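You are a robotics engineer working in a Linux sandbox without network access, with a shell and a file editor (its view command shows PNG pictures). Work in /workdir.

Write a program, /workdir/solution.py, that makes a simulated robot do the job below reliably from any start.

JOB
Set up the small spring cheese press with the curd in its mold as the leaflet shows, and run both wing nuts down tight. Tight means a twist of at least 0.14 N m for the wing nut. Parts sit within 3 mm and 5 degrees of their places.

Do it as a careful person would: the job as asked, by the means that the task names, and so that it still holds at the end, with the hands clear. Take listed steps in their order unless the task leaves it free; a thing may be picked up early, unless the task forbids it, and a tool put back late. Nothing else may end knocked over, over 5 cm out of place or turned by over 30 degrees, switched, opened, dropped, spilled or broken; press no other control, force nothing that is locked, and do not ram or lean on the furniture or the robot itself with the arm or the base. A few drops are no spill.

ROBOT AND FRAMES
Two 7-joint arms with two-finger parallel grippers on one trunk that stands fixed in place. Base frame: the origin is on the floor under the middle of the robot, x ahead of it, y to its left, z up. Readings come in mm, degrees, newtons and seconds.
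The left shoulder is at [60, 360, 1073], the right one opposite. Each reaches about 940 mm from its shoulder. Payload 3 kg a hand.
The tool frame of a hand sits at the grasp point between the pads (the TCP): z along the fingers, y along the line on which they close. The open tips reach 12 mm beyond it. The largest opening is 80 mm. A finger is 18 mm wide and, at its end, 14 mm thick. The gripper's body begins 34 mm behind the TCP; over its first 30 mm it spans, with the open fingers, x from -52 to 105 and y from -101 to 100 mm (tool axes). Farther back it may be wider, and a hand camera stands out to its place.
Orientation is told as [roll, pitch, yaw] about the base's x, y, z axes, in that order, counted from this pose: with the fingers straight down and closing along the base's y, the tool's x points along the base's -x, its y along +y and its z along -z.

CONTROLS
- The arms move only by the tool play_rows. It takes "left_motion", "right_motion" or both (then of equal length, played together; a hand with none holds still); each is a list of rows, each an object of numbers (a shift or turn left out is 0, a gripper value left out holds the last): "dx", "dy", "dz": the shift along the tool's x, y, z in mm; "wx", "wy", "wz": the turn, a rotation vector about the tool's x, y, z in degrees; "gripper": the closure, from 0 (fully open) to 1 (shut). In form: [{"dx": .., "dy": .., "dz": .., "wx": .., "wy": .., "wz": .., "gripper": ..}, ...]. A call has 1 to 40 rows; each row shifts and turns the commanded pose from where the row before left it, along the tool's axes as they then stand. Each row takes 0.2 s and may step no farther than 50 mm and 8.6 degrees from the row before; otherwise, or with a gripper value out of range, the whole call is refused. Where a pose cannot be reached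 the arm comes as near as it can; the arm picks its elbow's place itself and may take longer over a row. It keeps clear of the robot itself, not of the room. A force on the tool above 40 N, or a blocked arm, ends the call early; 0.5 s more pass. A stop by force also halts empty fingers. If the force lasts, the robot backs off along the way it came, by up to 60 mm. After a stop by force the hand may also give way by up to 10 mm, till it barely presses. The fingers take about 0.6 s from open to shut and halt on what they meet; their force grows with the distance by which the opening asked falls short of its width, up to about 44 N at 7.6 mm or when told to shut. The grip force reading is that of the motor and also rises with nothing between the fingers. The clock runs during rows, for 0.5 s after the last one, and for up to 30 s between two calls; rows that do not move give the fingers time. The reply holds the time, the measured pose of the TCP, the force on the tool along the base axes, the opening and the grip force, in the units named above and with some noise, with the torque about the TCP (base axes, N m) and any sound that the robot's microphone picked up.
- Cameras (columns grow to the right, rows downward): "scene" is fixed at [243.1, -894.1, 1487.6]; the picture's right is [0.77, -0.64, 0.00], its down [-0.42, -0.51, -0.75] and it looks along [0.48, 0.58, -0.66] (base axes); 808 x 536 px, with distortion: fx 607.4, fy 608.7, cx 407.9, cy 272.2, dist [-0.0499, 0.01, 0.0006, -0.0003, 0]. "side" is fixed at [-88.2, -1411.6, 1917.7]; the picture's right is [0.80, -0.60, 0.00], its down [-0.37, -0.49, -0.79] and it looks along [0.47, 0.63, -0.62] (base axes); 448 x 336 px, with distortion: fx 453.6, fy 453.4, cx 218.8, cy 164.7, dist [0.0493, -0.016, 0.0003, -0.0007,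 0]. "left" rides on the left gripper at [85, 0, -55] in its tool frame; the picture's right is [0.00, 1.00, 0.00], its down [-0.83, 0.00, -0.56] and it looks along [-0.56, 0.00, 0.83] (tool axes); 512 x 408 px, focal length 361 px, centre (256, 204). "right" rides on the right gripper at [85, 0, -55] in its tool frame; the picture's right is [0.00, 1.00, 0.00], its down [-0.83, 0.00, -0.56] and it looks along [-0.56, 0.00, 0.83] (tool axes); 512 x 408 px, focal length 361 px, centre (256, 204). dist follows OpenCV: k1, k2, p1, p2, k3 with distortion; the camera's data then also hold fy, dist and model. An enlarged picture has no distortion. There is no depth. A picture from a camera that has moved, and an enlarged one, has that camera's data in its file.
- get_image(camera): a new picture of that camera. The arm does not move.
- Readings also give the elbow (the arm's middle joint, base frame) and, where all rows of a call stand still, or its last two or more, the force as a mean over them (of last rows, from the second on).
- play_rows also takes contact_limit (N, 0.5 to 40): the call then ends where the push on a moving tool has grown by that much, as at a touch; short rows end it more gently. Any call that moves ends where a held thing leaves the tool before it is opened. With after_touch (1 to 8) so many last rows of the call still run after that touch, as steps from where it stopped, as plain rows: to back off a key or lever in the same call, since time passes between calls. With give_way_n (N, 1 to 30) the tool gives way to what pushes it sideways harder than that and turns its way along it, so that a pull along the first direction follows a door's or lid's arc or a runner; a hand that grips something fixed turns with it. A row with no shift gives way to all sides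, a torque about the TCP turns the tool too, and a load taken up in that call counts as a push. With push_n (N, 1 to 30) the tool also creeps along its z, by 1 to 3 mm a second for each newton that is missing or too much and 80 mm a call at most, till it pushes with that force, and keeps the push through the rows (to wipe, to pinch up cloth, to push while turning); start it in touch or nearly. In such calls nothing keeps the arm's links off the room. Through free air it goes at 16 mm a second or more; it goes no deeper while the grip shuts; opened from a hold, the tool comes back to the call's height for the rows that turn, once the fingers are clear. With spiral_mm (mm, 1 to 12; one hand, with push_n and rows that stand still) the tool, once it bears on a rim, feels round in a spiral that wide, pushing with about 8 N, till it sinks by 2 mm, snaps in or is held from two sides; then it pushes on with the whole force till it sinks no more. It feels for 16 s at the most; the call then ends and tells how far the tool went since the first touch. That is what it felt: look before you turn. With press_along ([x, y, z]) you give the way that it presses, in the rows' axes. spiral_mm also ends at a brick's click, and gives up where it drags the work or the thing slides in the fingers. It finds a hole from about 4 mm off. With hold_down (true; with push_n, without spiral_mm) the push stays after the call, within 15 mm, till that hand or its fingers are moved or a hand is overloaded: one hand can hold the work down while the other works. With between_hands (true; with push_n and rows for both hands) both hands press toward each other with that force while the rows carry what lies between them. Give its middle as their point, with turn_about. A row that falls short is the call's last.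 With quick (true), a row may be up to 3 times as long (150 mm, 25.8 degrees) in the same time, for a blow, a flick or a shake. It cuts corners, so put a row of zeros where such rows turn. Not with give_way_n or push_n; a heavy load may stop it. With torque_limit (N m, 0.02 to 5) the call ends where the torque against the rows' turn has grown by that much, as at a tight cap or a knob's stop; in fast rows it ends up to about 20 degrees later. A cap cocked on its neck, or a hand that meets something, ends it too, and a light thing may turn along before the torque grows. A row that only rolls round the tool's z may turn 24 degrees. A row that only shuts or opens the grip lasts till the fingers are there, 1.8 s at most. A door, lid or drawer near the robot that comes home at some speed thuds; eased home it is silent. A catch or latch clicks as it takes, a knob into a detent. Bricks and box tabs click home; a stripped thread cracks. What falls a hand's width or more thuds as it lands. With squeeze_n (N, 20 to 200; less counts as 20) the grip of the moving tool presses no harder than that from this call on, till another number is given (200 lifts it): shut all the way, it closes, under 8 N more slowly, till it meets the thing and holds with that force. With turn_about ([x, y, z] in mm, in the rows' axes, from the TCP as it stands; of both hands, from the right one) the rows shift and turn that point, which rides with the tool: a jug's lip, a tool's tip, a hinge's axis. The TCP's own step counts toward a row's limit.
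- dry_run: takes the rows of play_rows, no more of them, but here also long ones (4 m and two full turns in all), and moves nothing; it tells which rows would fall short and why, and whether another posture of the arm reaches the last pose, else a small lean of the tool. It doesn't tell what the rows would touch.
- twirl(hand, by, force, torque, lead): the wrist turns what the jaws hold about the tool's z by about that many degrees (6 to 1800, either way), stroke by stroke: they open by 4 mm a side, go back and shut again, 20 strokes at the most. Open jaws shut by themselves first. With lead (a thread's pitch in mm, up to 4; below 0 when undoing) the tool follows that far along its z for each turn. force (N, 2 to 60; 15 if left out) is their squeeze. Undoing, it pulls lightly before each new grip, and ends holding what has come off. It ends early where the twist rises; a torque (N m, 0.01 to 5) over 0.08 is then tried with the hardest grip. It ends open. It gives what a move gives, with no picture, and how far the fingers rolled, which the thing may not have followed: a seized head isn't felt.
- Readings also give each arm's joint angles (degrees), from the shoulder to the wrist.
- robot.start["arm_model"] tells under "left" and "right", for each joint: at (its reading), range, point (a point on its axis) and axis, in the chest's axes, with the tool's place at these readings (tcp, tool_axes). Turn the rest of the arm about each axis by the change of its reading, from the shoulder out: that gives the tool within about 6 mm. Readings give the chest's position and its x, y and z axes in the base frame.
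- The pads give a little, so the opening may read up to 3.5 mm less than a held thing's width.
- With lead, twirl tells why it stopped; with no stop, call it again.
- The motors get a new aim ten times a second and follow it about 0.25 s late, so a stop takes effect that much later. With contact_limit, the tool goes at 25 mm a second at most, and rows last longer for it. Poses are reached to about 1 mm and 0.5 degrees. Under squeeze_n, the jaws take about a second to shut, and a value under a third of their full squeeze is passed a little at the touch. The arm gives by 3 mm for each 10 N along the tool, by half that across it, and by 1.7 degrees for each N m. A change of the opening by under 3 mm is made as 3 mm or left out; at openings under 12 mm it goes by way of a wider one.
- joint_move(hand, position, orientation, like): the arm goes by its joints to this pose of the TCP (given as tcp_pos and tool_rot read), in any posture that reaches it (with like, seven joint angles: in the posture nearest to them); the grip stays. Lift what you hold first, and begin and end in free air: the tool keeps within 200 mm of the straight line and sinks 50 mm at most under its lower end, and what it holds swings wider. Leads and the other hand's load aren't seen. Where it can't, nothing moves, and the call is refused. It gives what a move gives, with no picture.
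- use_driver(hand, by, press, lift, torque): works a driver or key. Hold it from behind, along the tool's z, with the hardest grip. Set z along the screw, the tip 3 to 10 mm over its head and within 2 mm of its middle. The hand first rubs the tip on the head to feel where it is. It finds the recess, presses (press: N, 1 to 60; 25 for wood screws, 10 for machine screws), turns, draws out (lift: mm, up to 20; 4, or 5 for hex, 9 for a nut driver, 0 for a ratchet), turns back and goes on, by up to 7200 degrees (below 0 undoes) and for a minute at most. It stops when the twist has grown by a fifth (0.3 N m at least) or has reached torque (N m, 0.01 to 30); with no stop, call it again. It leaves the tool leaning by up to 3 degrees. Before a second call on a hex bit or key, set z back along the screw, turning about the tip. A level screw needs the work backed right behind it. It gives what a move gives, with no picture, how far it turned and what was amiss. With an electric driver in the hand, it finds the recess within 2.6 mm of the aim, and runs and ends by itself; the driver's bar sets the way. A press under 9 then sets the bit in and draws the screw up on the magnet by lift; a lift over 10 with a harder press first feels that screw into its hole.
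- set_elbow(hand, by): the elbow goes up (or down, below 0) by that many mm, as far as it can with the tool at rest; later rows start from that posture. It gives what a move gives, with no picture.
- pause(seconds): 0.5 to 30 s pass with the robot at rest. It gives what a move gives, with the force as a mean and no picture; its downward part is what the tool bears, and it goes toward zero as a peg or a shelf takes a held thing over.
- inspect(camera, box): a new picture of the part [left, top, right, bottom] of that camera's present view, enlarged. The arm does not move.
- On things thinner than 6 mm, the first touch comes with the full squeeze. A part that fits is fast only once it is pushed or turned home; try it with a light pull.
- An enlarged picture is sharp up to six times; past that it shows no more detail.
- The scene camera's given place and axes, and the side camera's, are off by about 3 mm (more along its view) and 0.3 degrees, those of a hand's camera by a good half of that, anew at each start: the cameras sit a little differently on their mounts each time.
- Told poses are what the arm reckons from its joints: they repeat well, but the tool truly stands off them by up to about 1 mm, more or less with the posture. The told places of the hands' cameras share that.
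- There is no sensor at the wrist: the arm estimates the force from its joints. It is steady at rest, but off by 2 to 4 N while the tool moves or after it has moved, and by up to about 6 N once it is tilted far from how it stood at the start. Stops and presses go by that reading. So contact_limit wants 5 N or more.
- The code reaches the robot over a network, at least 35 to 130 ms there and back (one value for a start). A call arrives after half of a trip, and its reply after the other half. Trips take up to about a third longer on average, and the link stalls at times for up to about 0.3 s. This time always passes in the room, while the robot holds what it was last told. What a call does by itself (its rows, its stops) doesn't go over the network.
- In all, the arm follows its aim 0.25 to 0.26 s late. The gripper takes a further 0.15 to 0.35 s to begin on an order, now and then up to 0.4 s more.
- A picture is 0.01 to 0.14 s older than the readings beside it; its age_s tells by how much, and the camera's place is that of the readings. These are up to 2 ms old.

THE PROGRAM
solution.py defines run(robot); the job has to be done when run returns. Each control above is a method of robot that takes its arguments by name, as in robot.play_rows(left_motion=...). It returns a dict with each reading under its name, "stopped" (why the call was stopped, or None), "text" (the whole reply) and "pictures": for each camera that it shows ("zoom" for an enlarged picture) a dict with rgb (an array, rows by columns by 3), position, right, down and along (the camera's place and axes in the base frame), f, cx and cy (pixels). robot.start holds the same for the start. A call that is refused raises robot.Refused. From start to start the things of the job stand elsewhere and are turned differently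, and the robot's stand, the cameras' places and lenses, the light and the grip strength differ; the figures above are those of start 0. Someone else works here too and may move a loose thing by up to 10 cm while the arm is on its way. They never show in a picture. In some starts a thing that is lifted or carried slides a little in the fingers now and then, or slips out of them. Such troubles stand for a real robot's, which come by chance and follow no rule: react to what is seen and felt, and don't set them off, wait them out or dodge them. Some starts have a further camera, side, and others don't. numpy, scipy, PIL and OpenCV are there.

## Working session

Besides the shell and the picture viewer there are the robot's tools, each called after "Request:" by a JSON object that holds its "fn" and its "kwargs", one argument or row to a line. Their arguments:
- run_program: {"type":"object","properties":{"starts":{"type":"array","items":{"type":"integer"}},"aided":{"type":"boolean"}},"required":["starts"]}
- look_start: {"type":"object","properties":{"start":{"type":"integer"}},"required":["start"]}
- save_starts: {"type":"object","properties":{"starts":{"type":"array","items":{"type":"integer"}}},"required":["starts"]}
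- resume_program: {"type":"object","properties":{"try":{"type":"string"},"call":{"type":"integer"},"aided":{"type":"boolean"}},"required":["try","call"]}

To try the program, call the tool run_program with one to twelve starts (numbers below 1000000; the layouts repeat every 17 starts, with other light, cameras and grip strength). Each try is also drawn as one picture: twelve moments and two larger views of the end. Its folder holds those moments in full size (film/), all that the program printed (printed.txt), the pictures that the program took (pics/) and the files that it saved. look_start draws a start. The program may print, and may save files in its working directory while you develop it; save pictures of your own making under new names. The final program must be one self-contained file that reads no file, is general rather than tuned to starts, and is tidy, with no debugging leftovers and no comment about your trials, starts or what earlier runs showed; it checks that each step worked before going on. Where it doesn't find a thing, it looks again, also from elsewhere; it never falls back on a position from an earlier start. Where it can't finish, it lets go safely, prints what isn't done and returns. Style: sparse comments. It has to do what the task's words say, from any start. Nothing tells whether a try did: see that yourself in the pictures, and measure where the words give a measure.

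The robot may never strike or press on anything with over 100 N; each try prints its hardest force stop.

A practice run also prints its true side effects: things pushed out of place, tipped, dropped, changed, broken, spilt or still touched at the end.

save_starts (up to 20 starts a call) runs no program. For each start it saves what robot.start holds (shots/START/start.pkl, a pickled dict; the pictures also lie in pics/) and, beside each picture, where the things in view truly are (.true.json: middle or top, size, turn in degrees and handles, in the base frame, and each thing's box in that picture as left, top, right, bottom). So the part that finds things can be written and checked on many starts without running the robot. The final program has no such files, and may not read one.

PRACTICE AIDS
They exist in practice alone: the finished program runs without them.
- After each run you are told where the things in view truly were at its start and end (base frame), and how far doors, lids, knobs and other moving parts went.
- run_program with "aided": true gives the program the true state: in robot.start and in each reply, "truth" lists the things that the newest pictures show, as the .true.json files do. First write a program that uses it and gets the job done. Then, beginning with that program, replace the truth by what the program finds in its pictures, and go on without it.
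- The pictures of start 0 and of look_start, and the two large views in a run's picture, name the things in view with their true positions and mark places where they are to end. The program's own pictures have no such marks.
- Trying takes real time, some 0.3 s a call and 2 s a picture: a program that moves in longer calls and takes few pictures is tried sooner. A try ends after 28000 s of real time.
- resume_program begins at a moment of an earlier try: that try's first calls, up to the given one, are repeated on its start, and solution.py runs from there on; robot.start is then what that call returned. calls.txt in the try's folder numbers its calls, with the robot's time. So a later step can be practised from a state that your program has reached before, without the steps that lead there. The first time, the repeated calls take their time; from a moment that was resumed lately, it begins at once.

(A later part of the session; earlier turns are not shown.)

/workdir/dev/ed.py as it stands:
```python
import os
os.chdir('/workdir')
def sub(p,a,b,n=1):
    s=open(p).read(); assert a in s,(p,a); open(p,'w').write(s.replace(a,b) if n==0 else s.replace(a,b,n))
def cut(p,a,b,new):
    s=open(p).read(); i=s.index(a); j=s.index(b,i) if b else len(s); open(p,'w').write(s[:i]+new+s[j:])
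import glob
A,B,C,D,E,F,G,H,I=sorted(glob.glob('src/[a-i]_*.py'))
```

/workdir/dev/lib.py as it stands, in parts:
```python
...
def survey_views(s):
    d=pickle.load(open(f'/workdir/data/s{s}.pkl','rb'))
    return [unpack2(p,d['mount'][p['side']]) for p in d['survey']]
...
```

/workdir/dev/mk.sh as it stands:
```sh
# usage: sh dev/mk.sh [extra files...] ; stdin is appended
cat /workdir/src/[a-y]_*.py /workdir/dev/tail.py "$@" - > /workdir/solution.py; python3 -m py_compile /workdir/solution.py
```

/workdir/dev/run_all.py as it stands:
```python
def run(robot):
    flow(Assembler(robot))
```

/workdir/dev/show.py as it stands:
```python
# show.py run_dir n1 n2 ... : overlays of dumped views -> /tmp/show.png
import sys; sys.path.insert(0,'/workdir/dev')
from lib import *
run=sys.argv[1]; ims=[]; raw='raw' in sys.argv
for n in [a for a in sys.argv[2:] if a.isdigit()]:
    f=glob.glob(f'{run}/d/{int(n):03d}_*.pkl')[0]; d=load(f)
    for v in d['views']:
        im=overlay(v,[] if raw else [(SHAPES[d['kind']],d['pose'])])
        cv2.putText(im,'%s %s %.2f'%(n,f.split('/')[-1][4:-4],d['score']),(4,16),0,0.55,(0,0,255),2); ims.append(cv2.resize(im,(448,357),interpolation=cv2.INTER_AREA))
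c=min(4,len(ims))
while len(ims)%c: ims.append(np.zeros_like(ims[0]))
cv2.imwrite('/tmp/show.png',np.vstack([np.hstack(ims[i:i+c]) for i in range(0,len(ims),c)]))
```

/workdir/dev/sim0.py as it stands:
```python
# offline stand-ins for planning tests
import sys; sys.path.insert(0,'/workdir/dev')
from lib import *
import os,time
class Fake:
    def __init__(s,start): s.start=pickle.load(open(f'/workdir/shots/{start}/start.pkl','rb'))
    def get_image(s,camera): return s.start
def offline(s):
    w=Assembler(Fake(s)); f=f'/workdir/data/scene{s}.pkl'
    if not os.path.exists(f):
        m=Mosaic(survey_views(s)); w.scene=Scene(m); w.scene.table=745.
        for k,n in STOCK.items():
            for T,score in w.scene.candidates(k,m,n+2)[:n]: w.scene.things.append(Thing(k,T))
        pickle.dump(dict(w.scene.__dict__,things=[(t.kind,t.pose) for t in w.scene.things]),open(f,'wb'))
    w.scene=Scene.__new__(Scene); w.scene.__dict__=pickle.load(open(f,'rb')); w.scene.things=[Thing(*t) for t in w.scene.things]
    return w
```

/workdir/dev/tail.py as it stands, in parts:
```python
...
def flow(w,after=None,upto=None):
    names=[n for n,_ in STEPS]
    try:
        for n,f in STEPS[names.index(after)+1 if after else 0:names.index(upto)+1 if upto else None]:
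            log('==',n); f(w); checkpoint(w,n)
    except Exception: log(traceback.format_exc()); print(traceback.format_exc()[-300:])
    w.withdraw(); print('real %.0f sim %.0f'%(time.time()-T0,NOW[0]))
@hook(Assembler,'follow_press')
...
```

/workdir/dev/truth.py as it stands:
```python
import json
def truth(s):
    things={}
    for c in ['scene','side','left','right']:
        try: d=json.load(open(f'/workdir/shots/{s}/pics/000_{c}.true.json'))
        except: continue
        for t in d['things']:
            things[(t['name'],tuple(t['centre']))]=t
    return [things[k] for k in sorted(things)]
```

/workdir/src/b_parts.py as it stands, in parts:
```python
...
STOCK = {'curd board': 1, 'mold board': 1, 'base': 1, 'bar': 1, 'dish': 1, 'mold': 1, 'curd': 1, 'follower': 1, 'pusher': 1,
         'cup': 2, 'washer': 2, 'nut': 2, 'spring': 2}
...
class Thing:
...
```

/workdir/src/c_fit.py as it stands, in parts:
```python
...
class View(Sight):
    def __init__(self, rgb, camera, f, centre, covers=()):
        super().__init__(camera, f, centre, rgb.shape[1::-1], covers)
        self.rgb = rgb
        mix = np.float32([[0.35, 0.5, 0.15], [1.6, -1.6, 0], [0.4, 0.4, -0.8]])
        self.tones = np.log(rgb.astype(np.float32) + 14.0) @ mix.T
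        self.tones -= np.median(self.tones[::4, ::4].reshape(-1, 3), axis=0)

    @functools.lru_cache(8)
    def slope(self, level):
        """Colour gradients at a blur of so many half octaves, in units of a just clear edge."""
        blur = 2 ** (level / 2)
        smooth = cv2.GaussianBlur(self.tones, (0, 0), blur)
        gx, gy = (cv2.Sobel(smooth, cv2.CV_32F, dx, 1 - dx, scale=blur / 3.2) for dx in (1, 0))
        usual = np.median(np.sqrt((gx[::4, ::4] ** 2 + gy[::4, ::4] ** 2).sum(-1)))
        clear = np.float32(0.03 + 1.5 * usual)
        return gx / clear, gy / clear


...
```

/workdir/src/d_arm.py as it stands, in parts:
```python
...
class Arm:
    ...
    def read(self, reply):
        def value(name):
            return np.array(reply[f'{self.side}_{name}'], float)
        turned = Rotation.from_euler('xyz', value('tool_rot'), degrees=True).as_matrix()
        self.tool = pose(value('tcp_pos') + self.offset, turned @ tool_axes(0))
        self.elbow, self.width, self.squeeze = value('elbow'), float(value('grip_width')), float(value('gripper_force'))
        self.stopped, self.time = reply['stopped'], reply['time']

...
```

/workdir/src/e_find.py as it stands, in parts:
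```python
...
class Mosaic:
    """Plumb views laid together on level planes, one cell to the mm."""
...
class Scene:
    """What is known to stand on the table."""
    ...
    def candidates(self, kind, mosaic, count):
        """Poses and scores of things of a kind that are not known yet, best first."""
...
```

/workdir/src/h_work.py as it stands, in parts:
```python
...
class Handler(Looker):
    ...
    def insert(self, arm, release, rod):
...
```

```bash
cd /workdir && sed -i 's/@functools.lru_cache(8)/@functools.lru_cache(12)/' src/c_fit.py && cat > /tmp/mem.py <<'E'
import sys; sys.path.insert(0,'/workdir/dev')
from lib import *
import resource,time
rss=lambda: resource.getrusage(resource.RUSAGE_SELF).ru_maxrss//1024
print('imports',rss()); t=time.process_time()
m=Mosaic(survey_views(3)); print('mosaic',rss(),m.size); sc=Scene(m); print('scene',rss(),time.process_time()-t)
for k,n in STOCK.items():
    for T,score in sc.candidates(k,m,n+3)[:n]: sc.things.append(Thing(k,T))
    print(k,rss(),'%.1f'%(time.process_time()-t),end='; ')
print(View.slope.cache_info())
E
python3 /tmp/mem.py; grep -n "lru_cache\|cached_prop" src/*.py; python3 dev/t5.py 0 1 3 14
```

```text
imports 80
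mosaic 136 [ 521 1209]
scene 239 1.790075473
curd board 239 3.2; mold board 239 4.4; base 325 6.2; bar 328 9.6; dish 333 11.7; mold 333 14.0; curd 333 14.9; follower 333 16.2; pusher 333 18.9; cup 333 20.4; washer 335 23.2; nut 335 24.9; spring 335 26.0; CacheInfo(hits=2297, misses=171, maxsize=12, currsize=12)
src/a_geom.py:218:    @functools.lru_cache(None)
src/c_fit.py:67:    @functools.lru_cache(12)
src/d_arm.py:25:@functools.lru_cache(None)
src/f_plan.py:37:@functools.lru_cache(None)
src/f_plan.py:133:    @functools.cached_property
src/f_plan.py:163:    @functools.lru_cache(None)
0 [ 733.5 -180.7  745. ] y-54 (nut:r5~) (nut:r5_) dis:l6_r1 fol:r6_r1 nut:r5_r2 nut:r6_r2
1 [ 683.  -101.8  745. ] y-7 (nut:l4~) (nut:r7_) nut:>r6_r2
3 [ 715.9 -178.3  745. ] y-40 (nut:l8_) dis:l4_r1 pus:r7_r1 nut:r4~r5_r2
14 [ 684.1 -101.1  745. ] y-8 (nut:r5~) (nut:r6_)
```

```bash
cd /workdir && sed -i '163s/lru_cache(None)/lru_cache(2)/' src/f_plan.py && sed -n 161,166p src/f_plan.py && python3 - <<'E'
exec(open('/workdir/dev/ed.py').read())
sub('dev/tail.py',"print('real %.0f sim %.0f'%(time.time()-T0,NOW[0]))","import resource; print('real %.0f sim %.0f cpu %.0f rss %d'%(time.time()-T0,NOW[0],time.process_time(),resource.getrusage(0).ru_maxrss//1024))")
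E
sh dev/mk.sh < dev/run_all.py
```

```text
        return np.min(costs, axis=0)

    @functools.lru_cache(2)
    def next_grips(self, rest):
        """For each turn and spot, the cost of the next grip on a thing left upright or lying."""
        terrain, free = self.scene.terrain([self.thing], self.scene.reserved), self.thing.shape.round and not rest
```

Request:
{"fn": "run_program", "kwargs": {
  "starts": [46,47,50,39,41,34]
}}

```text
start 46: the program ran to its end; ended at 966 s after 809 calls; force stops 0; side effects: none; picture: runs/030_start46/film.png
truly, at the start (base frame, mm): spring press base middle [813.0, -202.0, 825.0], turned 4.0 degrees; whey dish middle [815.0, 228.0, 768.0], turned -27.0 degrees; cheese mold middle [761.0, 88.0, 787.0], turned 168.0 degrees; drained curd middle [843.0, -346.0, 778.0], turned -91.0 degrees; maple follower middle [866.0, -427.0, 773.0], turned -92.0 degrees; walnut pusher middle [938.0, -416.0, 760.0], turned 70.0 degrees; oak crossbar middle [758.0, -425.0, 774.0], turned -91.0 degrees; spring cup middle [842.0, 119.0, 762.0], turned 141.0 degrees; press spring middle [896.0, 115.0, 759.0], turned -99.0 degrees; wide washer middle [685.0, 105.0, 766.0], turned -90.0 degrees; spring cup middle [648.0, -338.0, 762.0], turned 172.0 degrees; press spring middle [685.0, -406.0, 771.0], turned -158.0 degrees; wide washer middle [688.0, -455.0, 766.0], turned -91.0 degrees; wing nut middle [714.0, 6.0, 765.0], turned -69.0 degrees; wing nut middle [637.0, -509.0, 755.0], turned 69.0 degrees; cheese mold board middle [760.0, 135.0, 758.0], turned -90.0 degrees
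truly, at the end (base frame, mm): spring press base middle [712.0, -170.0, 825.0], turned -12.0 degrees; whey dish middle [713.0, -169.0, 772.0], turned -98.0 degrees; cheese mold middle [713.0, -170.0, 795.0], turned 155.0 degrees; drained curd middle [712.0, -171.0, 786.0], turned -71.0 degrees; maple follower middle [713.0, -171.0, 823.0], turned -86.0 degrees; walnut pusher middle [714.0, -171.0, 834.0], turned 0.0 degrees; oak crossbar middle [711.0, -170.0, 881.0], turned -12.0 degrees; spring cup middle [842.0, 119.0, 762.0], turned 141.0 degrees; press spring middle [896.0, 115.0, 759.0], turned -99.0 degrees; wide washer middle [685.0, 105.0, 766.0], turned -90.0 degrees; spring cup middle [648.0, -338.0, 762.0], turned 172.0 degrees; press spring middle [685.0, -406.0, 771.0], turned -158.0 degrees; wide washer middle [688.0, -455.0, 766.0], turned -91.0 degrees; wing nut middle [751.0, -51.0, 755.0], turned 30.0 degrees; wing nut middle [637.0, -509.0, 755.0], turned 69.0 degrees
trying again: stopped in row 3 (right hand): the held thing left the tool; the commanded pose is now the measured one
trying again: stopped in row 11 (right hand): the held thing left the tool; the commanded pose is now the measured one
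trying again: the bar is not where it was
trying again: the bar is not where it was
trying again: the bar is not where it was
trying again: the bar is not where it was
trying again: the bar is not where it was
trying again: the bar is not where it was
trying again: the arm finds no way there
                                                          ~~~~~~~~~^^^
  File "solution.py", line 1833, in install
    self.persist(step)
    ~~~~~~~~~~~~^^^^^^
  File "solution.py", line 1802, in persist
    raise Stuck(trouble or 'there is no headway')
<run_path>.Stuck: the arm finds no way there

real 989 sim 966 cpu 125 rss 383

start 47: the program ran to its end; ended at 2666 s after 1897 calls; force stops 0; side effects: none; picture: runs/030_start47/film.png
truly, at the start (base frame, mm): spring press base middle [840.0, -191.0, 825.0], turned -176.0 degrees; whey dish middle [790.0, 157.0, 768.0], turned 174.0 degrees; cheese mold middle [806.0, 35.0, 787.0], turned 31.0 degrees; drained curd middle [839.0, -385.0, 778.0], turned -90.0 degrees; maple follower middle [821.0, -524.0, 773.0], turned 46.0 degrees; walnut pusher middle [926.0, -481.0, 760.0], turned -170.0 degrees; oak crossbar middle [755.0, -465.0, 774.0], turned -90.0 degrees; spring cup middle [633.0, 119.0, 750.0], turned 103.0 degrees; press spring middle [695.0, 211.0, 771.0], turned -175.0 degrees; wide washer middle [685.0, 55.0, 766.0], turned -90.0 degrees; spring cup middle [641.0, -387.0, 762.0], turned 2.0 degrees; press spring middle [621.0, -524.0, 759.0], turned -78.0 degrees; wide washer middle [685.0, -495.0, 766.0], turned -90.0 degrees; wing nut middle [673.0, -91.0, 753.0], turned 99.0 degrees; wing nut middle [678.0, -624.0, 753.0], turned -126.0 degrees; cheese mold board middle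 [760.0, 85.0, 758.0], turned -90.0 degrees
truly, at the end (base frame, mm): spring press base middle [702.0, -174.0, 825.0], turned 175.0 degrees; whey dish middle [702.0, -173.0, 772.0], turned 124.0 degrees; cheese mold middle [701.0, -174.0, 795.0], turned 27.0 degrees; drained curd middle [701.0, -175.0, 786.0], turned -82.0 degrees; maple follower middle [700.0, -175.0, 823.0], turned 40.0 degrees; walnut pusher middle [700.0, -174.0, 834.0], turned 169.0 degrees; oak crossbar middle [702.0, -174.0, 856.0], turned -5.0 degrees; spring cup middle [628.0, -167.0, 868.0], turned 98.0 degrees; press spring middle [628.0, -168.0, 880.0], turned 180.0 degrees; wide washer middle [629.0, -167.0, 895.0], turned -95.0 degrees; spring cup middle [777.0, -181.0, 868.0], turned 12.0 degrees; press spring middle [776.0, -181.0, 880.0], turned -74.0 degrees; wide washer middle [776.0, -181.0, 895.0], turned -141.0 degrees; wing nut middle [628.0, -167.0, 914.0], turned -101.0 degrees; wing nut middle [724.0, -368.0, 765.0], turned 3.0 degrees
ten(r)) for r in (0,1)]
                                       ~~~~~~~~~^^^^^
  File "solution.py", line 1833, in install
    self.persist(step)
    ~~~~~~~~~~~~^^^^^^
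  File "solution.py", line 1802, in persist
    raise Stuck(trouble or 'there is no headway')
<run_path>.Stuck: there is no headway

real 3156 sim 2666 cpu 440 rss 378

start 50: the program ran to its end; ended at 1523 s after 1245 calls; force stops 0; side effects: none; picture: runs/030_start50/film.png
truly, at the start (base frame, mm): spring press base middle [823.0, -140.0, 825.0], turned 73.0 degrees; whey dish middle [745.0, 203.0, 768.0], turned -2.0 degrees; cheese mold middle [800.0, 65.0, 787.0], turned -90.0 degrees; drained curd middle [839.0, -335.0, 778.0], turned -90.0 degrees; maple follower middle [810.0, -431.0, 773.0], turned -178.0 degrees; walnut pusher middle [869.0, -511.0, 772.0], turned 19.0 degrees; oak crossbar middle [755.0, -415.0, 774.0], turned -90.0 degrees; spring cup middle [640.0, 149.0, 756.0], turned -146.0 degrees; press spring middle [651.0, 214.0, 771.0], turned -138.0 degrees; wide washer middle [685.0, 105.0, 766.0], turned -90.0 degrees; spring cup middle [808.0, -525.0, 762.0], turned 32.0 degrees; press spring middle [630.0, -408.0, 759.0], turned -25.0 degrees; wide washer middle [685.0, -445.0, 766.0], turned -90.0 degrees; wing nut middle [667.0, -7.0, 754.0], turned 148.0 degrees; wing nut middle [650.0, -493.0, 764.0], turned 109.0 degrees; curd board middle [760.0, -415.0, 758.0], turned -90.0 degrees
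truly, at the end (base frame, mm): spring press base middle [688.0, -153.0, 825.0], turned 23.0 degrees; whey dish middle [687.0, -152.0, 772.0], turned -9.0 degrees; cheese mold middle [686.0, -151.0, 795.0], turned -97.0 degrees; drained curd middle [685.0, -152.0, 786.0], turned -99.0 degrees; maple follower middle [686.0, -151.0, 823.0], turned 175.0 degrees; walnut pusher middle [686.0, -151.0, 834.0], turned 76.0 degrees; oak crossbar middle [688.0, -153.0, 856.0], turned -157.0 degrees; spring cup middle [757.0, -124.0, 868.0], turned 174.0 degrees; press spring middle [756.0, -123.0, 880.0], turned -146.0 degrees; wide washer middle [757.0, -124.0, 895.0], turned -105.0 degrees; spring cup middle [620.0, -182.0, 868.0], turned 25.0 degrees; press spring middle [619.0, -181.0, 880.0], turned -15.0 degrees; wide washer middle [620.0, -182.0, 895.0], turned -134.0 degrees; wing nut middle [675.0, -44.0, 755.0], turned 134.0 degrees; wing nut middle [619.0, -182.0, 914.0], turned 47.0 degrees
trying again: stopped in row 3 (left hand): the held thing left the tool; the commanded pose is now the measured one
trying again: stopped in row 3 (right hand): the held thing left the tool; the commanded pose is now the measured one
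trying again: stopped in row 3 (right hand): the held thing left the tool; the commanded pose is now the measured one
trying again: the jaws did not close on the nut as they should
trying again: the jaws did not close on the nut as they should
trying again: stopped in row 3 (right hand): the held thing left the tool; the commanded pose is now the measured one
trying again: stopped in row 3 (right hand): the held thing left the tool; the commanded pose is now the measured one
trying again: no hand can take the nut where it lies
trying again: no hand can take the nut where it lies
trying again: no hand can take the nut where it lies
trying again: no hand can take the nut where it lies
trying again: no hand can take the nut where it lies
trying again: no hand can take the nut where it lies
trying again: no hand can take the nut where it lies
trying again: no hand can take the nut where it lies
,1)]
                                       ~~~~~~~~~^^^^^
  File "solution.py", line 1833, in install
    self.persist(step)
    ~~~~~~~~~~~~^^^^^^
  File "solution.py", line 1802, in persist
    raise Stuck(trouble or 'there is no headway')
<run_path>.Stuck: no hand can take the nut where it lies

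real 1727 sim 1523 cpu 250 rss 385

start 39: the program ran to its end; ended at 922 s after 763 calls; force stops 0; side effects: none; picture: runs/030_start39/film.png
truly, at the start (base frame, mm): spring press base middle [816.0, -192.0, 825.0], turned 5.0 degrees; whey dish middle [820.0, 188.0, 768.0], turned -120.0 degrees; cheese mold middle [800.0, 15.0, 787.0], turned -90.0 degrees; drained curd middle [839.0, -385.0, 778.0], turned -90.0 degrees; maple follower middle [860.0, -523.0, 773.0], turned -103.0 degrees; walnut pusher middle [931.0, -485.0, 760.0], turned 78.0 degrees; oak crossbar middle [755.0, -465.0, 774.0], turned -90.0 degrees; spring cup middle [638.0, 76.0, 756.0], turned 127.0 degrees; press spring middle [662.0, 138.0, 771.0], turned -28.0 degrees; wide washer middle [685.0, 55.0, 766.0], turned -90.0 degrees; spring cup middle [685.0, -375.0, 762.0], turned -90.0 degrees; press spring middle [670.0, -624.0, 759.0], turned 41.0 degrees; wide washer middle [685.0, -495.0, 766.0], turned -90.0 degrees; wing nut middle [723.0, -14.0, 765.0], turned -21.0 degrees; wing nut middle [749.0, -610.0, 753.0], turned -41.0 degrees; curd board middle [760.0, -465.0, 758.0], turned -90.0 degrees
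truly, at the end (base frame, mm): spring press base middle [711.0, -162.0, 825.0], turned -10.0 degrees; whey dish middle [711.0, -161.0, 772.0], turned -128.0 degrees; cheese mold middle [710.0, -162.0, 795.0], turned -100.0 degrees; drained curd middle [709.0, -162.0, 786.0], turned -69.0 degrees; maple follower middle [709.0, -161.0, 823.0], turned -114.0 degrees; walnut pusher middle [708.0, -162.0, 834.0], turned -158.0 degrees; oak crossbar middle [711.0, -161.0, 856.0], turned -10.0 degrees; spring cup middle [637.0, -148.0, 868.0], turned 134.0 degrees; press spring middle [722.0, 73.0, 771.0], turned 7.0 degrees; wide washer middle [685.0, 55.0, 766.0], turned -90.0 degrees; spring cup middle [785.0, -175.0, 868.0], turned -85.0 degrees; press spring middle [670.0, -624.0, 759.0], turned 41.0 degrees; wide washer middle [685.0, -495.0, 766.0], turned -90.0 degrees; wing nut middle [672.0, -5.0, 767.0], turned 41.0 degrees; wing nut middle [749.0, -610.0, 753.0], turned -41.0 degrees
trying again: stopped in row 4 (left hand): the held thing left the tool; the commanded pose is now the measured one
trying again: the spring does not go in
trying again: the spring does not go in
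trying again: the spring does not go in
trying again: the spring does not go in
trying again: the spring does not go in
trying again: the spring does not go in
trying again: the spring does not go in
trying again: the spring does not go in
) for r in (0,1)]
                                       ~~~~~~~~~^^^^^
  File "solution.py", line 1833, in install
    self.persist(step)
    ~~~~~~~~~~~~^^^^^^
  File "solution.py", line 1802, in persist
    raise Stuck(trouble or 'there is no headway')
<run_path>.Stuck: the spring does not go in

real 1172 sim 922 cpu 107 rss 383

start 41: the program ran to its end; ended at 1782 s after 1124 calls; force stops 0; side effects: none; picture: runs/030_start41/film.png
truly, at the start (base frame, mm): spring press base middle [734.0, -189.0, 825.0], turned -12.0 degrees; whey dish middle [816.0, 252.0, 765.0], turned -6.0 degrees; cheese mold middle [753.0, 102.0, 787.0], turned -82.0 degrees; drained curd middle [839.0, -335.0, 778.0], turned -90.0 degrees; maple follower middle [913.0, -507.0, 761.0], turned -11.0 degrees; walnut pusher middle [926.0, -419.0, 760.0], turned -30.0 degrees; oak crossbar middle [755.0, -415.0, 774.0], turned -90.0 degrees; spring cup middle [690.0, 193.0, 762.0], turned -87.0 degrees; press spring middle [646.0, 205.0, 771.0], turned -168.0 degrees; wide washer middle [633.0, 126.0, 766.0], turned -82.0 degrees; spring cup middle [658.0, -321.0, 762.0], turned -23.0 degrees; press spring middle [679.0, -523.0, 771.0], turned -158.0 degrees; wide washer middle [685.0, -445.0, 766.0], turned -90.0 degrees; wing nut middle [679.0, 49.0, 765.0], turned 76.0 degrees; wing nut middle [631.0, -444.0, 755.0], turned 3.0 degrees; cheese mold board middle [703.0, 166.0, 758.0], turned -82.0 degrees
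truly, at the end (base frame, mm): spring press base middle [711.0, -125.0, 825.0], turned -52.0 degrees; whey dish middle [710.0, -126.0, 772.0], turned -28.0 degrees; cheese mold middle [711.0, -126.0, 795.0], turned -89.0 degrees; drained curd middle [710.0, -126.0, 786.0], turned -99.0 degrees; maple follower middle [711.0, -126.0, 823.0], turned 71.0 degrees; walnut pusher middle [711.0, -126.0, 834.0], turned 60.0 degrees; oak crossbar middle [710.0, -125.0, 856.0], turned -53.0 degrees; spring cup middle [665.0, -65.0, 868.0], turned -95.0 degrees; press spring middle [666.0, -64.0, 880.0], turned -177.0 degrees; wide washer middle [665.0, -65.0, 895.0], turned -92.0 degrees; spring cup middle [756.0, -184.0, 868.0], turned -30.0 degrees; press spring middle [755.0, -185.0, 880.0], turned -166.0 degrees; wide washer middle [756.0, -185.0, 895.0], turned -99.0 degrees; wing nut middle [665.0, -65.0, 908.0], turned -63.0 degrees; wing nut middle [756.0, -184.0, 908.0], turned -61.0 degrees
trying again: stopped in row 40 (right hand): the held thing left the tool; the commanded pose is now the measured one
real 2291 sim 1782 cpu 202 rss 389

start 34: the program ran to its end; ended at 1291 s after 1109 calls; force stops 0; side effects: none; picture: runs/030_start34/film.png
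truly, at the start (base frame, mm): spring press base middle [811.0, -206.0, 825.0], turned -97.0 degrees; whey dish middle [860.0, 162.0, 768.0], turned 178.0 degrees; cheese mold middle [747.0, 55.0, 787.0], turned 94.0 degrees; drained curd middle [839.0, -385.0, 778.0], turned -90.0 degrees; maple follower middle [926.0, -537.0, 761.0], turned 36.0 degrees; walnut pusher middle [839.0, -550.0, 772.0], turned -90.0 degrees; oak crossbar middle [755.0, -465.0, 774.0], turned -90.0 degrees; spring cup middle [643.0, 163.0, 762.0], turned -107.0 degrees; press spring middle [718.0, 171.0, 771.0], turned -9.0 degrees; wide washer middle [675.0, 74.0, 766.0], turned -91.0 degrees; spring cup middle [644.0, -376.0, 762.0], turned 163.0 degrees; press spring middle [627.0, -553.0, 759.0], turned -134.0 degrees; wide washer middle [685.0, -495.0, 766.0], turned -90.0 degrees; wing nut middle [701.0, -33.0, 755.0], turned -156.0 degrees; wing nut middle [654.0, -639.0, 753.0], turned 124.0 degrees
truly, at the end (base frame, mm): spring press base middle [811.0, -205.0, 825.0], turned -97.0 degrees; whey dish middle [811.0, -207.0, 772.0], turned -177.0 degrees; cheese mold middle [809.0, -208.0, 795.0], turned 85.0 degrees; drained curd middle [811.0, -207.0, 786.0], turned 29.0 degrees; maple follower middle [809.0, -209.0, 823.0], turned 178.0 degrees; walnut pusher middle [809.0, -209.0, 834.0], turned -65.0 degrees; oak crossbar middle [811.0, -205.0, 856.0], turned -97.0 degrees; spring cup middle [820.0, -131.0, 868.0], turned -116.0 degrees; press spring middle [820.0, -130.0, 880.0], turned -17.0 degrees; wide washer middle [821.0, -131.0, 895.0], turned -98.0 degrees; spring cup middle [803.0, -280.0, 868.0], turned 157.0 degrees; press spring middle [803.0, -280.0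, 880.0], turned -142.0 degrees; wide washer middle [753.0, -366.0, 758.0], turned -84.0 degrees; wing nut middle [697.0, -43.0, 753.0], turned -152.0 degrees; wing nut middle [654.0, -639.0, 753.0], turned 124.0 degrees
trying again: no hand can take the nut where it lies
trying again: no hand can take the nut where it lies
trying again: no hand can take the nut where it lies
trying again: no hand can take the nut where it lies
trying again: no hand can take the nut where it lies
trying again: no hand can take the nut where it lies
trying again: stopped in row 4 (left hand): the held thing left the tool; the commanded pose is now the measured one
trying again: the jaws did not close on the curd as they should
trying again: stopped in row 11 (right hand): the held thing left the tool; the commanded pose is now the measured one
trying again: the washer does not go in
trying again: the washer does not go in
trying again: the washer does not go in
trying again: the washer does not go in
trying again: the washer does not go in
trying again: the washer does not go in
trying again: the washer does not go in
trying again: stopped in row 19 (right hand): the held thing left the tool; the commanded pose is now the measured one
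trying again: no hand can take the washer where it lies
trying again: no hand can take the washer where it lies
trying again: no hand can take the washer where it lies
trying again: no hand can take the washer where it lies
trying again: no hand can take the washer where it lies
trying again: no hand can take the washer where it lies
trying again: no hand can take the washer where it lies
]
                                       ~~~~~~~~~^^^^^
  File "solution.py", line 1833, in install
    self.persist(step)
    ~~~~~~~~~~~~^^^^^^
  File "solution.py", line 1802, in persist
    raise Stuck(trouble or 'there is no headway')
<run_path>.Stuck: no hand can take the washer where it lies

real 1547 sim 1291 cpu 171 rss 404
```

```bash
cd /workdir && sed -n '/== bar/,$p' runs/030_start46/log.txt | grep -vE "have|elbow" | cut -c1-200 | head -50
```

```text
  586 == bar
  586   plan bar n52 right grasp 1.2 [ 760.4 -422.7  784.7] y89 s0.3 open 46 -> final 0.2 [ 710.9 -168.9  862.5] y168 s0.0 fall 0.2 lean 0 0.0s
  592   guide #56 rod 0.68 [ 638.2 -152.9  905.3] y-12 l0.1 moved [0.6  0.07 0.26] 
  596   guide #57 rod 0.67 [ 785.2 -184.4  905.8] y-12 l0.3 moved [1.02 0.48 0.76] 
  596   plan bar n52 right grasp 1.3 [ 760.4 -422.7  784.7] y89 s0.3 open 46 -> final 0.0 [ 711.7 -168.7  863. ] y168 s0.0 fall 0.2 lean 0 0.0s
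  601   recognise #58 bar 0.55 [ 760.  -423.7  769.6] y-91 l0.7 mid [ 759.9 -423.7  776.1] moved [-0.5 -1.  -2.1]
  601   plan bar n52 right grasp 0.3 [ 759.9 -423.7  782.6] y89 s0.7 open 46 -> final 0.0 [ 711.7 -168.7  863. ] y168 s0.0 fall 0.2 lean 0 0.0s
  603   confirm moved [ 0.16  0.73 -1.73]
  605     grip 46.0 r [ 760.6 -424.   829.1] y90 s0.8 err [ 0.6 -0.3  1.1] F [0.1, -0.7, 0.4] M 0.01 w 45.9 0.1 q [-7, 44, 2, 90, -2, 45, -93] 
  610     lowered True 0.6 over the level F [ 0.7 -0.1  0. ]
  612     grip 0.0 r [ 760.7 -423.1  781.5] y90 s0.6 err [ 0.6 -0.5  1.2] F [0.8, 0.0, 0.1] M 0.08 w 31.5 33.4 q [-7, 49, 2, 88, -3, 41, -92] 
  614   feel #60 bar 0.69 shift [ 0.01 -0.01  0.09] turn [-0.3  0.   0. ] w 31.5 33.1
  614   plan bar n1 right grasp 0.0 [ 760.4 -423.1  805.9] y90 s0.6 open 0 -> final 0.0 [ 711.8 -168.7  863.7] y168 s0.4 fall 0.0 lean 0 0.0s
  614   plan bar n1 right grasp 0.0 [ 760.4 -423.1  805.9] y90 s0.6 open 0 -> final 0.0 [ 711.8 -168.7  863.7] y168 s0.4 fall 0.0 lean 0 0.0s
  617     STOP r [ 737.8 -365.5  799.4] y126 s0.7 err [  26.  -196.8 -131.8] F [-0.4, -1.0, 1.1] M -0.08 w 0.0 25.8 q [-9, 44, 10, 96, -11, 39, -119] ['stopped in row 11 (right hand): the held thing l
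  617 TROUBLE stopped in row 11 (right hand): the held thing left the tool; the commanded pose is now the measured one
  622     grip 40.5 r [ 737.8 -365.3  799.5] y126 s0.7 err [0.  0.2 0.1] F [-0.2, -0.9, 1.0] M -0.05 w 40.0 0.0 q [-9, 44, 10, 96, -11, 40, -119] 
  623 SEARCH bar [ 737.83 -365.16  758.25]
  637   plan bar n52 right grasp 1.5 [ 758.4 -390.3  781.4] y115 s0.6 open 46 -> final 0.3 [ 726.4 -171.8  863. ] y168 s0.0 fall 0.2 lean 0 0.0s
  644   guide #61 rod 0.69 [ 638.2 -152.9  905.3] y-12 l0.1 moved [-0.12  0.03 -0.16] 
  647   guide #62 rod 0.69 [ 785.  -184.3  905.3] y-12 l0.2 moved [-0.05  0.01 -0.19] 
  647   plan bar n52 right grasp 1.4 [ 758.4 -390.3  781.4] y115 s0.6 open 46 -> final 0.1 [ 726.3 -171.8  862.8] y168 s0.0 fall 0.2 lean 0 0.0s
  652   recognise #63 bar 0.59 [ 752.7 -377.4  768.4] y-65 l0.2 mid [ 752.7 -377.4  774.9] moved [ 0.6 -0.7 -0.1]
  652   plan bar n52 right grasp 0.8 [ 759.  -390.9  781.4] y115 s0.2 open 46 -> final 0.1 [ 726.3 -171.8  862.8] y168 s0.0 fall 0.2 lean 0 0.0s
  654   confirm moved [-0.08  0.22 -0.39]
  656     grip 46.0 r [ 759.5 -390.4  826. ] y116 s0.2 err [ 0.5  0.5 -0.7] F [0.2, -0.8, 1.4] M -0.07 w 46.0 0.1 q [6, 44, -10, 89, 10, 46, -123] 
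  661     lowered True 0.3 over the level F [-0.3  0.2  0.7]
  663     grip 0.0 r [ 759.6 -390.8  781.4] y115 s0.1 err [0.9 0.1 0.1] F [-0.3, 0.3, 0.7] M 0.08 w 31.5 32.9 q [6, 49, -10, 88, 11, 43, -124] 
  664   feel #65 bar 0.66 shift [ 0.12 -0.01 -0.06] turn [-0.3 -0.  -0.1] w 31.5 32.7
  664   plan bar n1 right grasp 0.0 [ 758.8 -391.   805.9] y115 s0.2 open 0 -> final 0.2 [ 726.5 -171.9  863.2] y168 s0.1 fall 0.0 lean 0 0.0s
  664   plan bar n1 right grasp 0.0 [ 758.8 -391.   805.9] y115 s0.2 open 0 -> final 0.2 [ 726.5 -171.9  863.2] y168 s0.1 fall 0.0 lean 0 0.0s
  671   feel #66 bar 0.55 shift [ 1.11 -0.02  0.06] turn [0.8 0.1 0. ] w 31.5 32.8
  674     lowered True -0.0 over the level F [1.4 0.1 1.1]
  677     STOP r [ 725.5 -171.7  888.7] y168 s0.7 err [ 0.1 -0.2 25.5] F [-0.2, 0.3, 1.7] M 0.04 w 31.5 33.4 q [16, 36, 0, 92, 0, 51, -152] ["stopped in row 9 (right hand): the force on the tool chang
  677     lowered False 25.5 over the level F [-0.2  0.3  1.7]
  678     grip 40.5 r [ 725.5 -171.7  888.7] y168 s0.7 err [ 0.1 -0.2  0.1] F [0.1, 0.3, 1.4] M 0.04 w 40.5 0.0 q [16, 36, 0, 92, 0, 51, -152] 
  684   seatfit #67 bar 0.07 [ 710.9 -168.5  849.7] y-12 l0.9
  684   recognise #68 bar 0.21 [ 702.6 -177.1  849.9] y-13 l5.1 mid [ 702.8 -177.7  856.4] moved [-8.1 -9.   0.2]
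  684   seated False bar [-0.68  0.1  -0.1 ] lean 0.9
  684 TROUBLE the bar is not where it was
  693   seatfit #69 bar 0.13 [ 712.4 -169.1  850.3] y-12 l2.2
  693   recognise #70 bar 0.22 [ 710.9 -173.   856.7] y-12 l15.4 mid [ 711.2 -171.3  863. ] moved [-1.2 -2.   6.2]
  693   seated False bar [ 0.78 -0.42  0.48] lean 2.2
  693 SEARCH bar [ 710.92 -168.54  849.74]
  731   recognise #71 bar 0.18 [628.6  42.9 761.6] y-89 l10.3 mid [629.7  43.2 768. ] moved [-1.1 -7.2 -4. ]
  735   recognise #72 bar 0.22 [971.2   7.5 769.1] y-87 l15.3 mid [971.3   9.2 775.3] moved [ 4.4 -7.8 -0.7]
  749   recognise #73 bar 0.26 [ 663.4 -394.2  746.6] y-91 l15.2 mid [ 661.7 -394.1  752.9] moved [-2.4 -5.3 -1.5]
  749   plan bar n0 none 0.0s
  749   plan bar n0 none 0.0s
  754   recognise #74 bar 0.23 [ 664.1 -394.4  747.5] y-91 l19.0 mid [ 662.  -394.4  753.7] moved [ 0.2 -0.2  0.8]
```

```bash
cd /workdir && python3 dev/show.py runs/030_start46 66 67 69; ls runs/030_start46/film
```

```text
00_0s.png
01_41s.png
02_91s.png
03_138s.png
04_179s.png
05_251s.png
06_311s.png
07_437s.png
08_540s.png
09_745s.png
10_869s.png
11_966s.png
```

View /tmp/show.png

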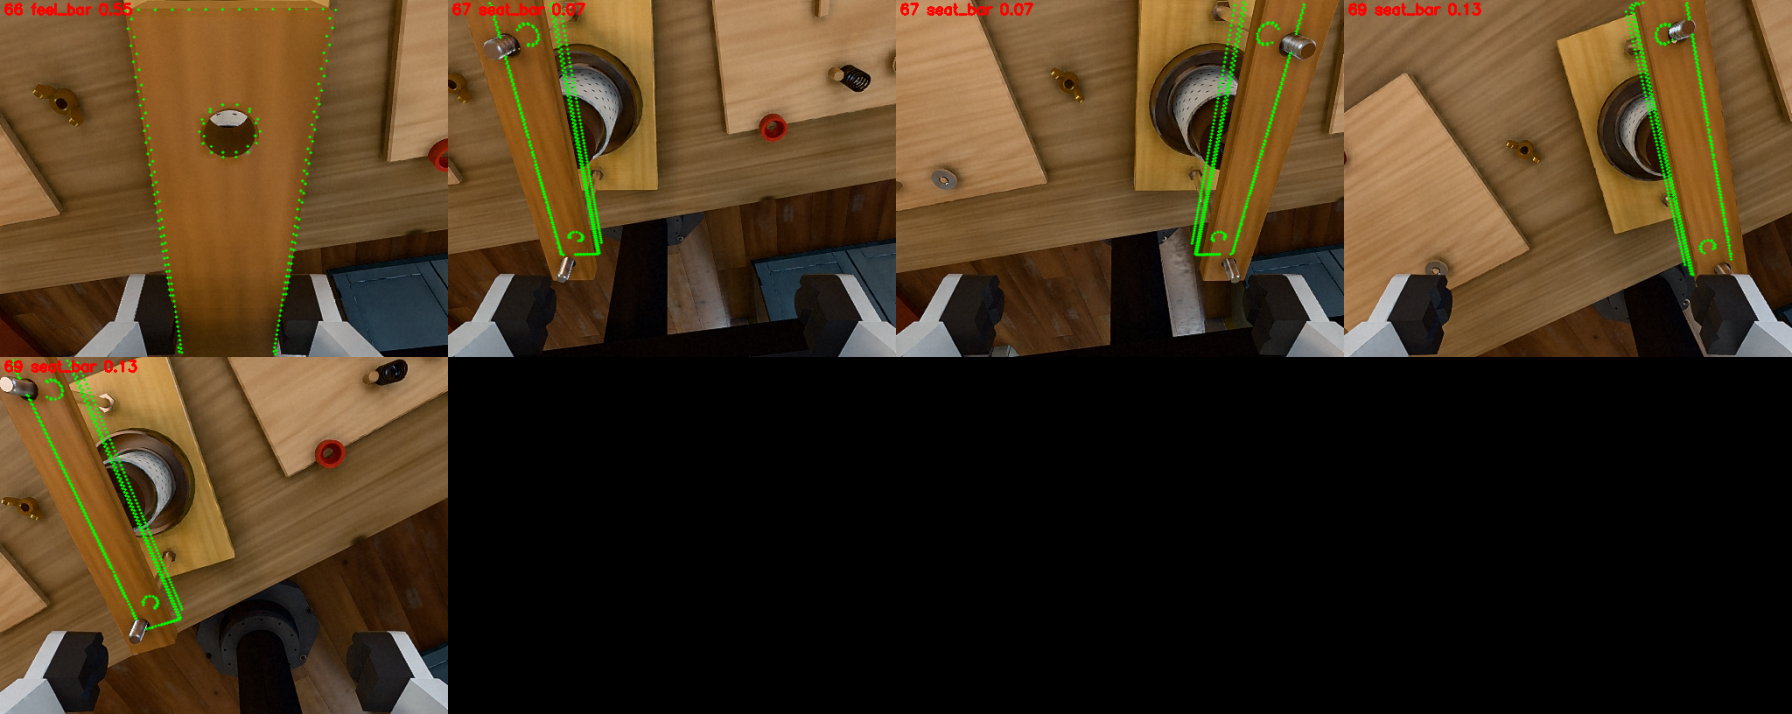

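```bash
cd /workdir && sed -n '/== spring0/,$p' runs/030_start39/log.txt | grep -vE "have|elbow|STOP" | cut -c1-170 | head -42
```

```text
  720 == spring0
  720   plan spring n98 right grasp 1.2 [662.7 138.9 781.1] y0 s7.7 open 31 -> final 0.6 [ 637.2 -148.9  890.5] y5 s8.0 fall 0.0 lean 0 0.1s
  724   guide #71 rod 0.69 [ 638.1 -148.9  905.2] y-10 l0.2 moved [ 0.24 -0.06  0.07] 
  724   plan spring n98 right grasp 0.8 [662.7 138.9 781.1] y0 s7.7 open 31 -> final 0.5 [ 637.4 -149.   890.6] y5 s8.0 fall 0.0 lean 0 0.1s
  729   recognise #72 spring 0.44 [663.  137.7 757.2] y-0 l0.2 mid [662.9 137.6 771.2] moved [-0.5 -1.3  1. ]
  729   plan spring n100 right grasp 0.2 [662.2 137.6 782.1] y-0 s8.2 open 31 -> final 0.5 [ 637.4 -149.   890.6] y5 s8.0 fall 0.0 lean 0 0.1s
  732   confirm moved [-0.07  0.05  0.15]
  735     grip 30.6 r [662.2 137.4 827.4] y-0 s8.3 err [ 0.  -0.3 -1.8] F [-1.4, -0.1, -0.7] M 0.0 w 30.6 0.0 q [35, 57, 8, 68, -15, 49, 49] 
  740     lowered True -0.5 over the level F [-1.5 -2.9  1.3]
  741     grip 0.0 r [661.6 137.6 781.9] y0 s7.8 err [-0.2 -0.5 -1.7] F [-1.4, -2.1, 1.2] M 0.2 w 15.1 18.2 q [35, 62, 7, 65, -15, 46, 48] 
  742   feel #74 spring 0.63 shift [-3.95  0.11  4.02] turn [ 0.6  0.2 -0.1] w 15.1 17.3
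  742   plan spring n1 right grasp 0.0 [661.6 137.9 806.6] y0 s7.8 open 0 -> final 0.6 [ 632.4 -149.7  893.7] y5 s8.0 fall 0.0 lean 0 0.0s
  742   plan spring n1 right grasp 0.0 [661.6 137.9 806.6] y0 s7.8 open 0 -> final 0.6 [ 632.4 -149.7  893.7] y5 s8.0 fall 0.0 lean 0 0.0s
  750   feel #75 spring 0.61 shift [ 0.07  0.   -0.07] turn [ 0.3  0.  -0. ] w 15.1 17.9
  756     lowered True 0.1 over the level F [-1.5 -1.3  0.5]
  757     lowered False 35.5 over the level F [-2.  -1.8  0.7]
  757 TROUBLE the spring does not go in
  761   feel #76 spring 0.55 shift [ 0.04 -0.06 -0.08] turn [-0.2 -0.2  0. ] w 15.1 18.2
  762   plan spring n1 right grasp 0.0 [ 633.6 -149.1  948.6] y5 s7.9 open 0 -> final 0.6 [ 632.6 -149.6  893.5] y5 s7.9 fall 0.0 lean 0 0.0s
  768   guide #77 rod 0.62 [ 638.  -148.7  905.3] y-10 l0.2 moved [-0.09  0.19  0.16] HELD
  768   plan spring n1 right grasp 0.0 [ 673.4 -104.6  957.4] y5 s8.0 open 0 -> final 0.6 [ 632.5 -149.5  893.7] y5 s7.9 fall 0.0 lean 0 0.0s
  770   feel #78 spring 0.60 shift [ 0.09 -0.05 -0.13] turn [-0.2  0.1  0. ] w 15.1 17.8
  776     lowered True 0.1 over the level F [-0.8 -2.8  0.7]
  777     lowered False 35.5 over the level F [-1.6 -2.1  0. ]
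  777 TROUBLE the spring does not go in
  781   feel #79 spring 0.62 shift [-0.41  0.06  0.16] turn [ 0.8 -0.5 -0.1] w 15.1 17.6
  782   plan spring n1 right grasp 0.0 [ 632.  -149.   948.9] y5 s7.8 open 0 -> final 0.6 [ 632.3 -149.6  893.7] y5 s7.6 fall 0.0 lean 0 0.0s
  786   guide #80 rod 0.69 [ 637.8 -148.9  905.5] y-10 l0.2 moved [-0.2  -0.19  0.17] HELD
  786   plan spring n1 right grasp 0.0 [ 673.6 -104.9  957.6] y5 s7.7 open 0 -> final 0.6 [ 632.1 -149.8  893.9] y5 s7.6 fall 0.0 lean 0 0.0s
  788   feel #81 spring 0.57 shift [ 0.18  0.07 -0.05] turn [-0.2  0.4  0. ] w 15.1 18.1
  794     lowered True -0.2 over the level F [-2.3 -1.9  1.6]
  795     lowered False 35.3 over the level F [-2.6 -3.   1.3]
  795 TROUBLE the spring does not go in
  799   feel #82 spring 0.59 shift [ 0.15 -0.04 -0.17] turn [-0.4 -0.2  0.1] w 15.1 17.5
  800   plan spring n1 right grasp 0.0 [ 631.9 -149.5  949.2] y5 s7.9 open 0 -> final 0.8 [ 633.5 -145.6  893.7] y-40 s7.6 fall 0.0 lean 0 0.0s
  805   guide #83 rod 0.70 [ 637.9 -148.6  905.4] y-10 l0.2 moved [ 0.1   0.32 -0.11] HELD
  805   plan spring n1 right grasp 0.0 [ 681.  -131.5  941.5] y-40 s7.5 open 0 -> final 0.7 [ 633.6 -145.3  893.6] y-40 s7.6 fall 0.0 lean 0 0.0s
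  806   feel #84 spring 0.60 shift [-0.17 -0.    0.29] turn [ 0.   0.9 -0. ] w 15.1 18.2
  812     lowered True -0.0 over the level F [-1.5 -1.1  1.3]
  814     lowered False 35.5 over the level F [-0.8 -0.9  0. ]
  814 TROUBLE the spring does not go in
  817   feel #85 spring 0.60 shift [ 0.09 -0.08 -0.21] turn [ 0.4 -0.5 -0.1] w 15.1 18.0
```

```bash
cd /workdir && sed -n '/== washer1/,$p' runs/030_start34/log.txt | grep -vE "have|elbow|STOP" | cut -c1-170 | head -36;  sed -n '/== base/,/== dish/p' runs/030_start34/log.txt | grep -vE "have|elbow|STOP" | cut -c1-170 | head -36
```

```text
 1149 == washer1
 1149   plan washer n25 right grasp 1.8 [ 684.3 -498.1  777.5] y76 s19.9 open 39 -> final 0.7 [ 801.8 -282.7  903.8] y68 s16.0 fall 0.0 lean 0 0.1s
 1155   guide #129 rod 0.55 [ 803.  -280.6  905.7] y-97 l0.2 moved [ 0.31 -0.13 -0.24] 
 1155   plan washer n25 right grasp 1.1 [ 684.3 -498.1  777.5] y76 s19.9 open 39 -> final 0.7 [ 802.1 -282.8  903.6] y68 s16.0 fall 0.0 lean 0 0.0s
 1161   recognise #130 washer 0.90 [ 684.9 -496.1  766.7] y0 l0.4 mid [ 684.9 -496.1  767.9] moved [-0.7 -0.6 -1.6]
 1161   plan washer n24 right grasp 1.3 [ 684.4 -497.9  776.2] y75 s12.1 open 39 -> final 0.7 [ 802.3 -282.2  903.7] y68 s12.0 fall 0.0 lean 0 0.1s
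 1163   confirm moved [ 0.15  0.22 -0.45]
 1165     grip 39.0 r [ 684.3 -497.6  814.4] y75 s11.9 err [-0.   0.3  0.3] F [0.2, 0.1, 0.0] M -0.02 w 40.0 0.0 q [-26, 37, 13, 106, 6, 36, -96] 
 1170     lowered True -0.2 over the level F [-0.9  0.6  0.8]
 1172     grip 0.0 r [ 685.  -497.3  775.6] y75 s11.8 err [1.1 0.7 0.2] F [-0.9, 0.7, 0.7] M 0.1 w 23.2 17.8 q [-26, 42, 12, 105, 6, 33, -96] 
 1173   feel #132 washer 0.87 shift [-0.14  0.01  0.18] turn [-0.2  0.1  0. ] w 23.2 18.4
 1173   plan washer n1 right grasp 0.0 [ 684.7 -497.3  800.9] y75 s11.7 open 0 -> final 0.7 [ 802.4 -282.   903.8] y68 s11.9 fall 0.0 lean 0 0.0s
 1173   plan washer n1 right grasp 0.0 [ 684.7 -497.3  800.9] y75 s11.7 open 0 -> final 0.7 [ 802.4 -282.   903.8] y68 s11.9 fall 0.0 lean 0 0.0s
 1178 TROUBLE stopped in row 19 (right hand): the held thing left the tool; the commanded pose is now the measured one
 1183     grip 32.2 r [ 757.9 -356.6  889.5] y69 s11.7 err [0.1 0.3 0. ] F [0.8, 1.0, -1.2] M 0.11 w 32.2 0.0 q [-12, 36, 12, 95, 4, 44, -74] 
 1184 SEARCH washer [ 758.49 -355.27  759.12]
 1198   plan washer n0 none 0.0s
 1198   plan washer n0 none 0.0s
 1205   recognise #133 washer 0.89 [ 753.1 -366.4  758.5] y-0 l0.1 mid [ 753.1 -366.4  759.7] moved [-0.  -0.6  0.8]
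 1205   plan washer n0 none 0.0s
 1205   SHOVE washer None 0.2s
 1205 TROUBLE no hand can take the washer where it lies
 1211   plan washer n0 none 0.0s
 1211   plan washer n0 none 0.0s
 1216   recognise #134 washer 0.90 [ 753.  -366.3  758.2] y0 l0.1 mid [ 753.  -366.3  759.4] moved [-0.2  0.  -0.3]
 1216   plan washer n0 none 0.0s
 1216   SHOVE washer None 0.2s
 1216 TROUBLE no hand can take the washer where it lies
 1222   plan washer n0 none 0.0s
 1222   plan washer n0 none 0.0s
 1228   recognise #135 washer 0.89 [ 753.1 -366.2  758.3] y0 l0.1 mid [ 753.1 -366.2  759.6] moved [0.2 0.1 0.2]
 1228   plan washer n0 none 0.0s
 1228   SHOVE washer None 0.2s
 1228 TROUBLE no hand can take the washer where it lies
 1233   plan washer n0 none 0.0s
 1233   plan washer n0 none 0.0s
  108 == base
  108   haul from cost 5.5 ('[ 811.9 -206.   746.1] y-96 l0.0', '[ 784.1 -184.4  746.1] y-79 l0.0', '3.0') 0.5s
  108   plan nut n0 none 0.0s
  124   recognise #5 nut 0.64 [705.4 -43.5 753.8] y-156 l80.5 mid [700.5 -34.6 755.4] moved [-0.7 -1.1 -1.2]
  124   plan nut n0 none 0.0s
  124   SHOVE nut ('left', '[708.7  -4.1 774.2] y-105 s0.0', '[695.7 -52.4 774.2] y-105 s0.0') 0.2s
  132     grip 0.0 l [708.8  -4.1 820. ] y-105 s0.1 err [0.2 0.  0.7] F [-1.2, 0.6, 0.6] M 0.04 w 0.0 20.1 q [24, 53, 6, 74, -6, 52, -72] 
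  135     lowered True 0.1 over the level F [-1.9 -0.3  1.2]
  147   recognise #6 nut 0.64 [701.4 -53.8 753.3] y-152 l90.8 mid [696.5 -44.7 753.1] moved [ 7.7 33.3 -2.3]
  147   plan nut n0 none 0.0s
  147   SHOVE nut None 0.2s
  147 TROUBLE no hand can take the nut where it lies
  153   haul from cost 5.5 ('[ 811.9 -206.   746.1] y-96 l0.0', '[ 784.1 -184.4  746.1] y-79 l0.0', '3.0') 0.3s
  153   plan nut n0 none 0.0s
  157   recognise #7 nut 0.62 [701.7 -53.6 753.9] y-151 l90.4 mid [696.8 -44.6 753.8] moved [0.3 0.1 0.7]
  157   plan nut n0 none 0.0s
  157   SHOVE nut None 0.2s
  157 TROUBLE no hand can take the nut where it lies
  163   haul from cost 5.5 ('[ 811.9 -206.   746.1] y-96 l0.0', '[ 795.5 -185.6  746.1] y-85 l0.0', '3.1') 0.3s
  163   plan nut n0 none 0.0s
  168   recognise #8 nut 0.63 [701.5 -53.5 753.3] y-152 l90.5 mid [696.6 -44.4 753.2] moved [-0.2  0.2 -0.6]
  168   plan nut n0 none 0.0s
  168   SHOVE nut None 0.2s
  168 TROUBLE no hand can take the nut where it lies
  173   haul from cost 5.5 ('[ 811.9 -206.   746.1] y-96 l0.0', '[ 795.5 -185.6  746.1] y-85 l0.0', '3.1') 0.3s
  173   plan nut n0 none 0.0s
  178   recognise #9 nut 0.63 [701.5 -53.7 753.5] y-151 l90.6 mid [696.6 -44.6 753.4] moved [ 0.  -0.2  0.2]
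  178   plan nut n0 none 0.0s
  178   SHOVE nut None 0.2s
  178 TROUBLE no hand can take the nut where it lies
  184   haul from cost 5.5 ('[ 811.9 -206.   746.1] y-96 l0.0', '[ 795.5 -185.6  746.1] y-85 l0.0', '3.1') 0.3s
  184   plan nut n0 none 0.0s
  188   recognise #10 nut 0.63 [701.6 -53.7 753.6] y-152 l90.7 mid [696.7 -44.6 753.5] moved [0.1 0.  0.1]
  188   plan nut n0 none 0.0s
  188   SHOVE nut None 0.2s
  188 TROUBLE no hand can take the nut where it lies
```

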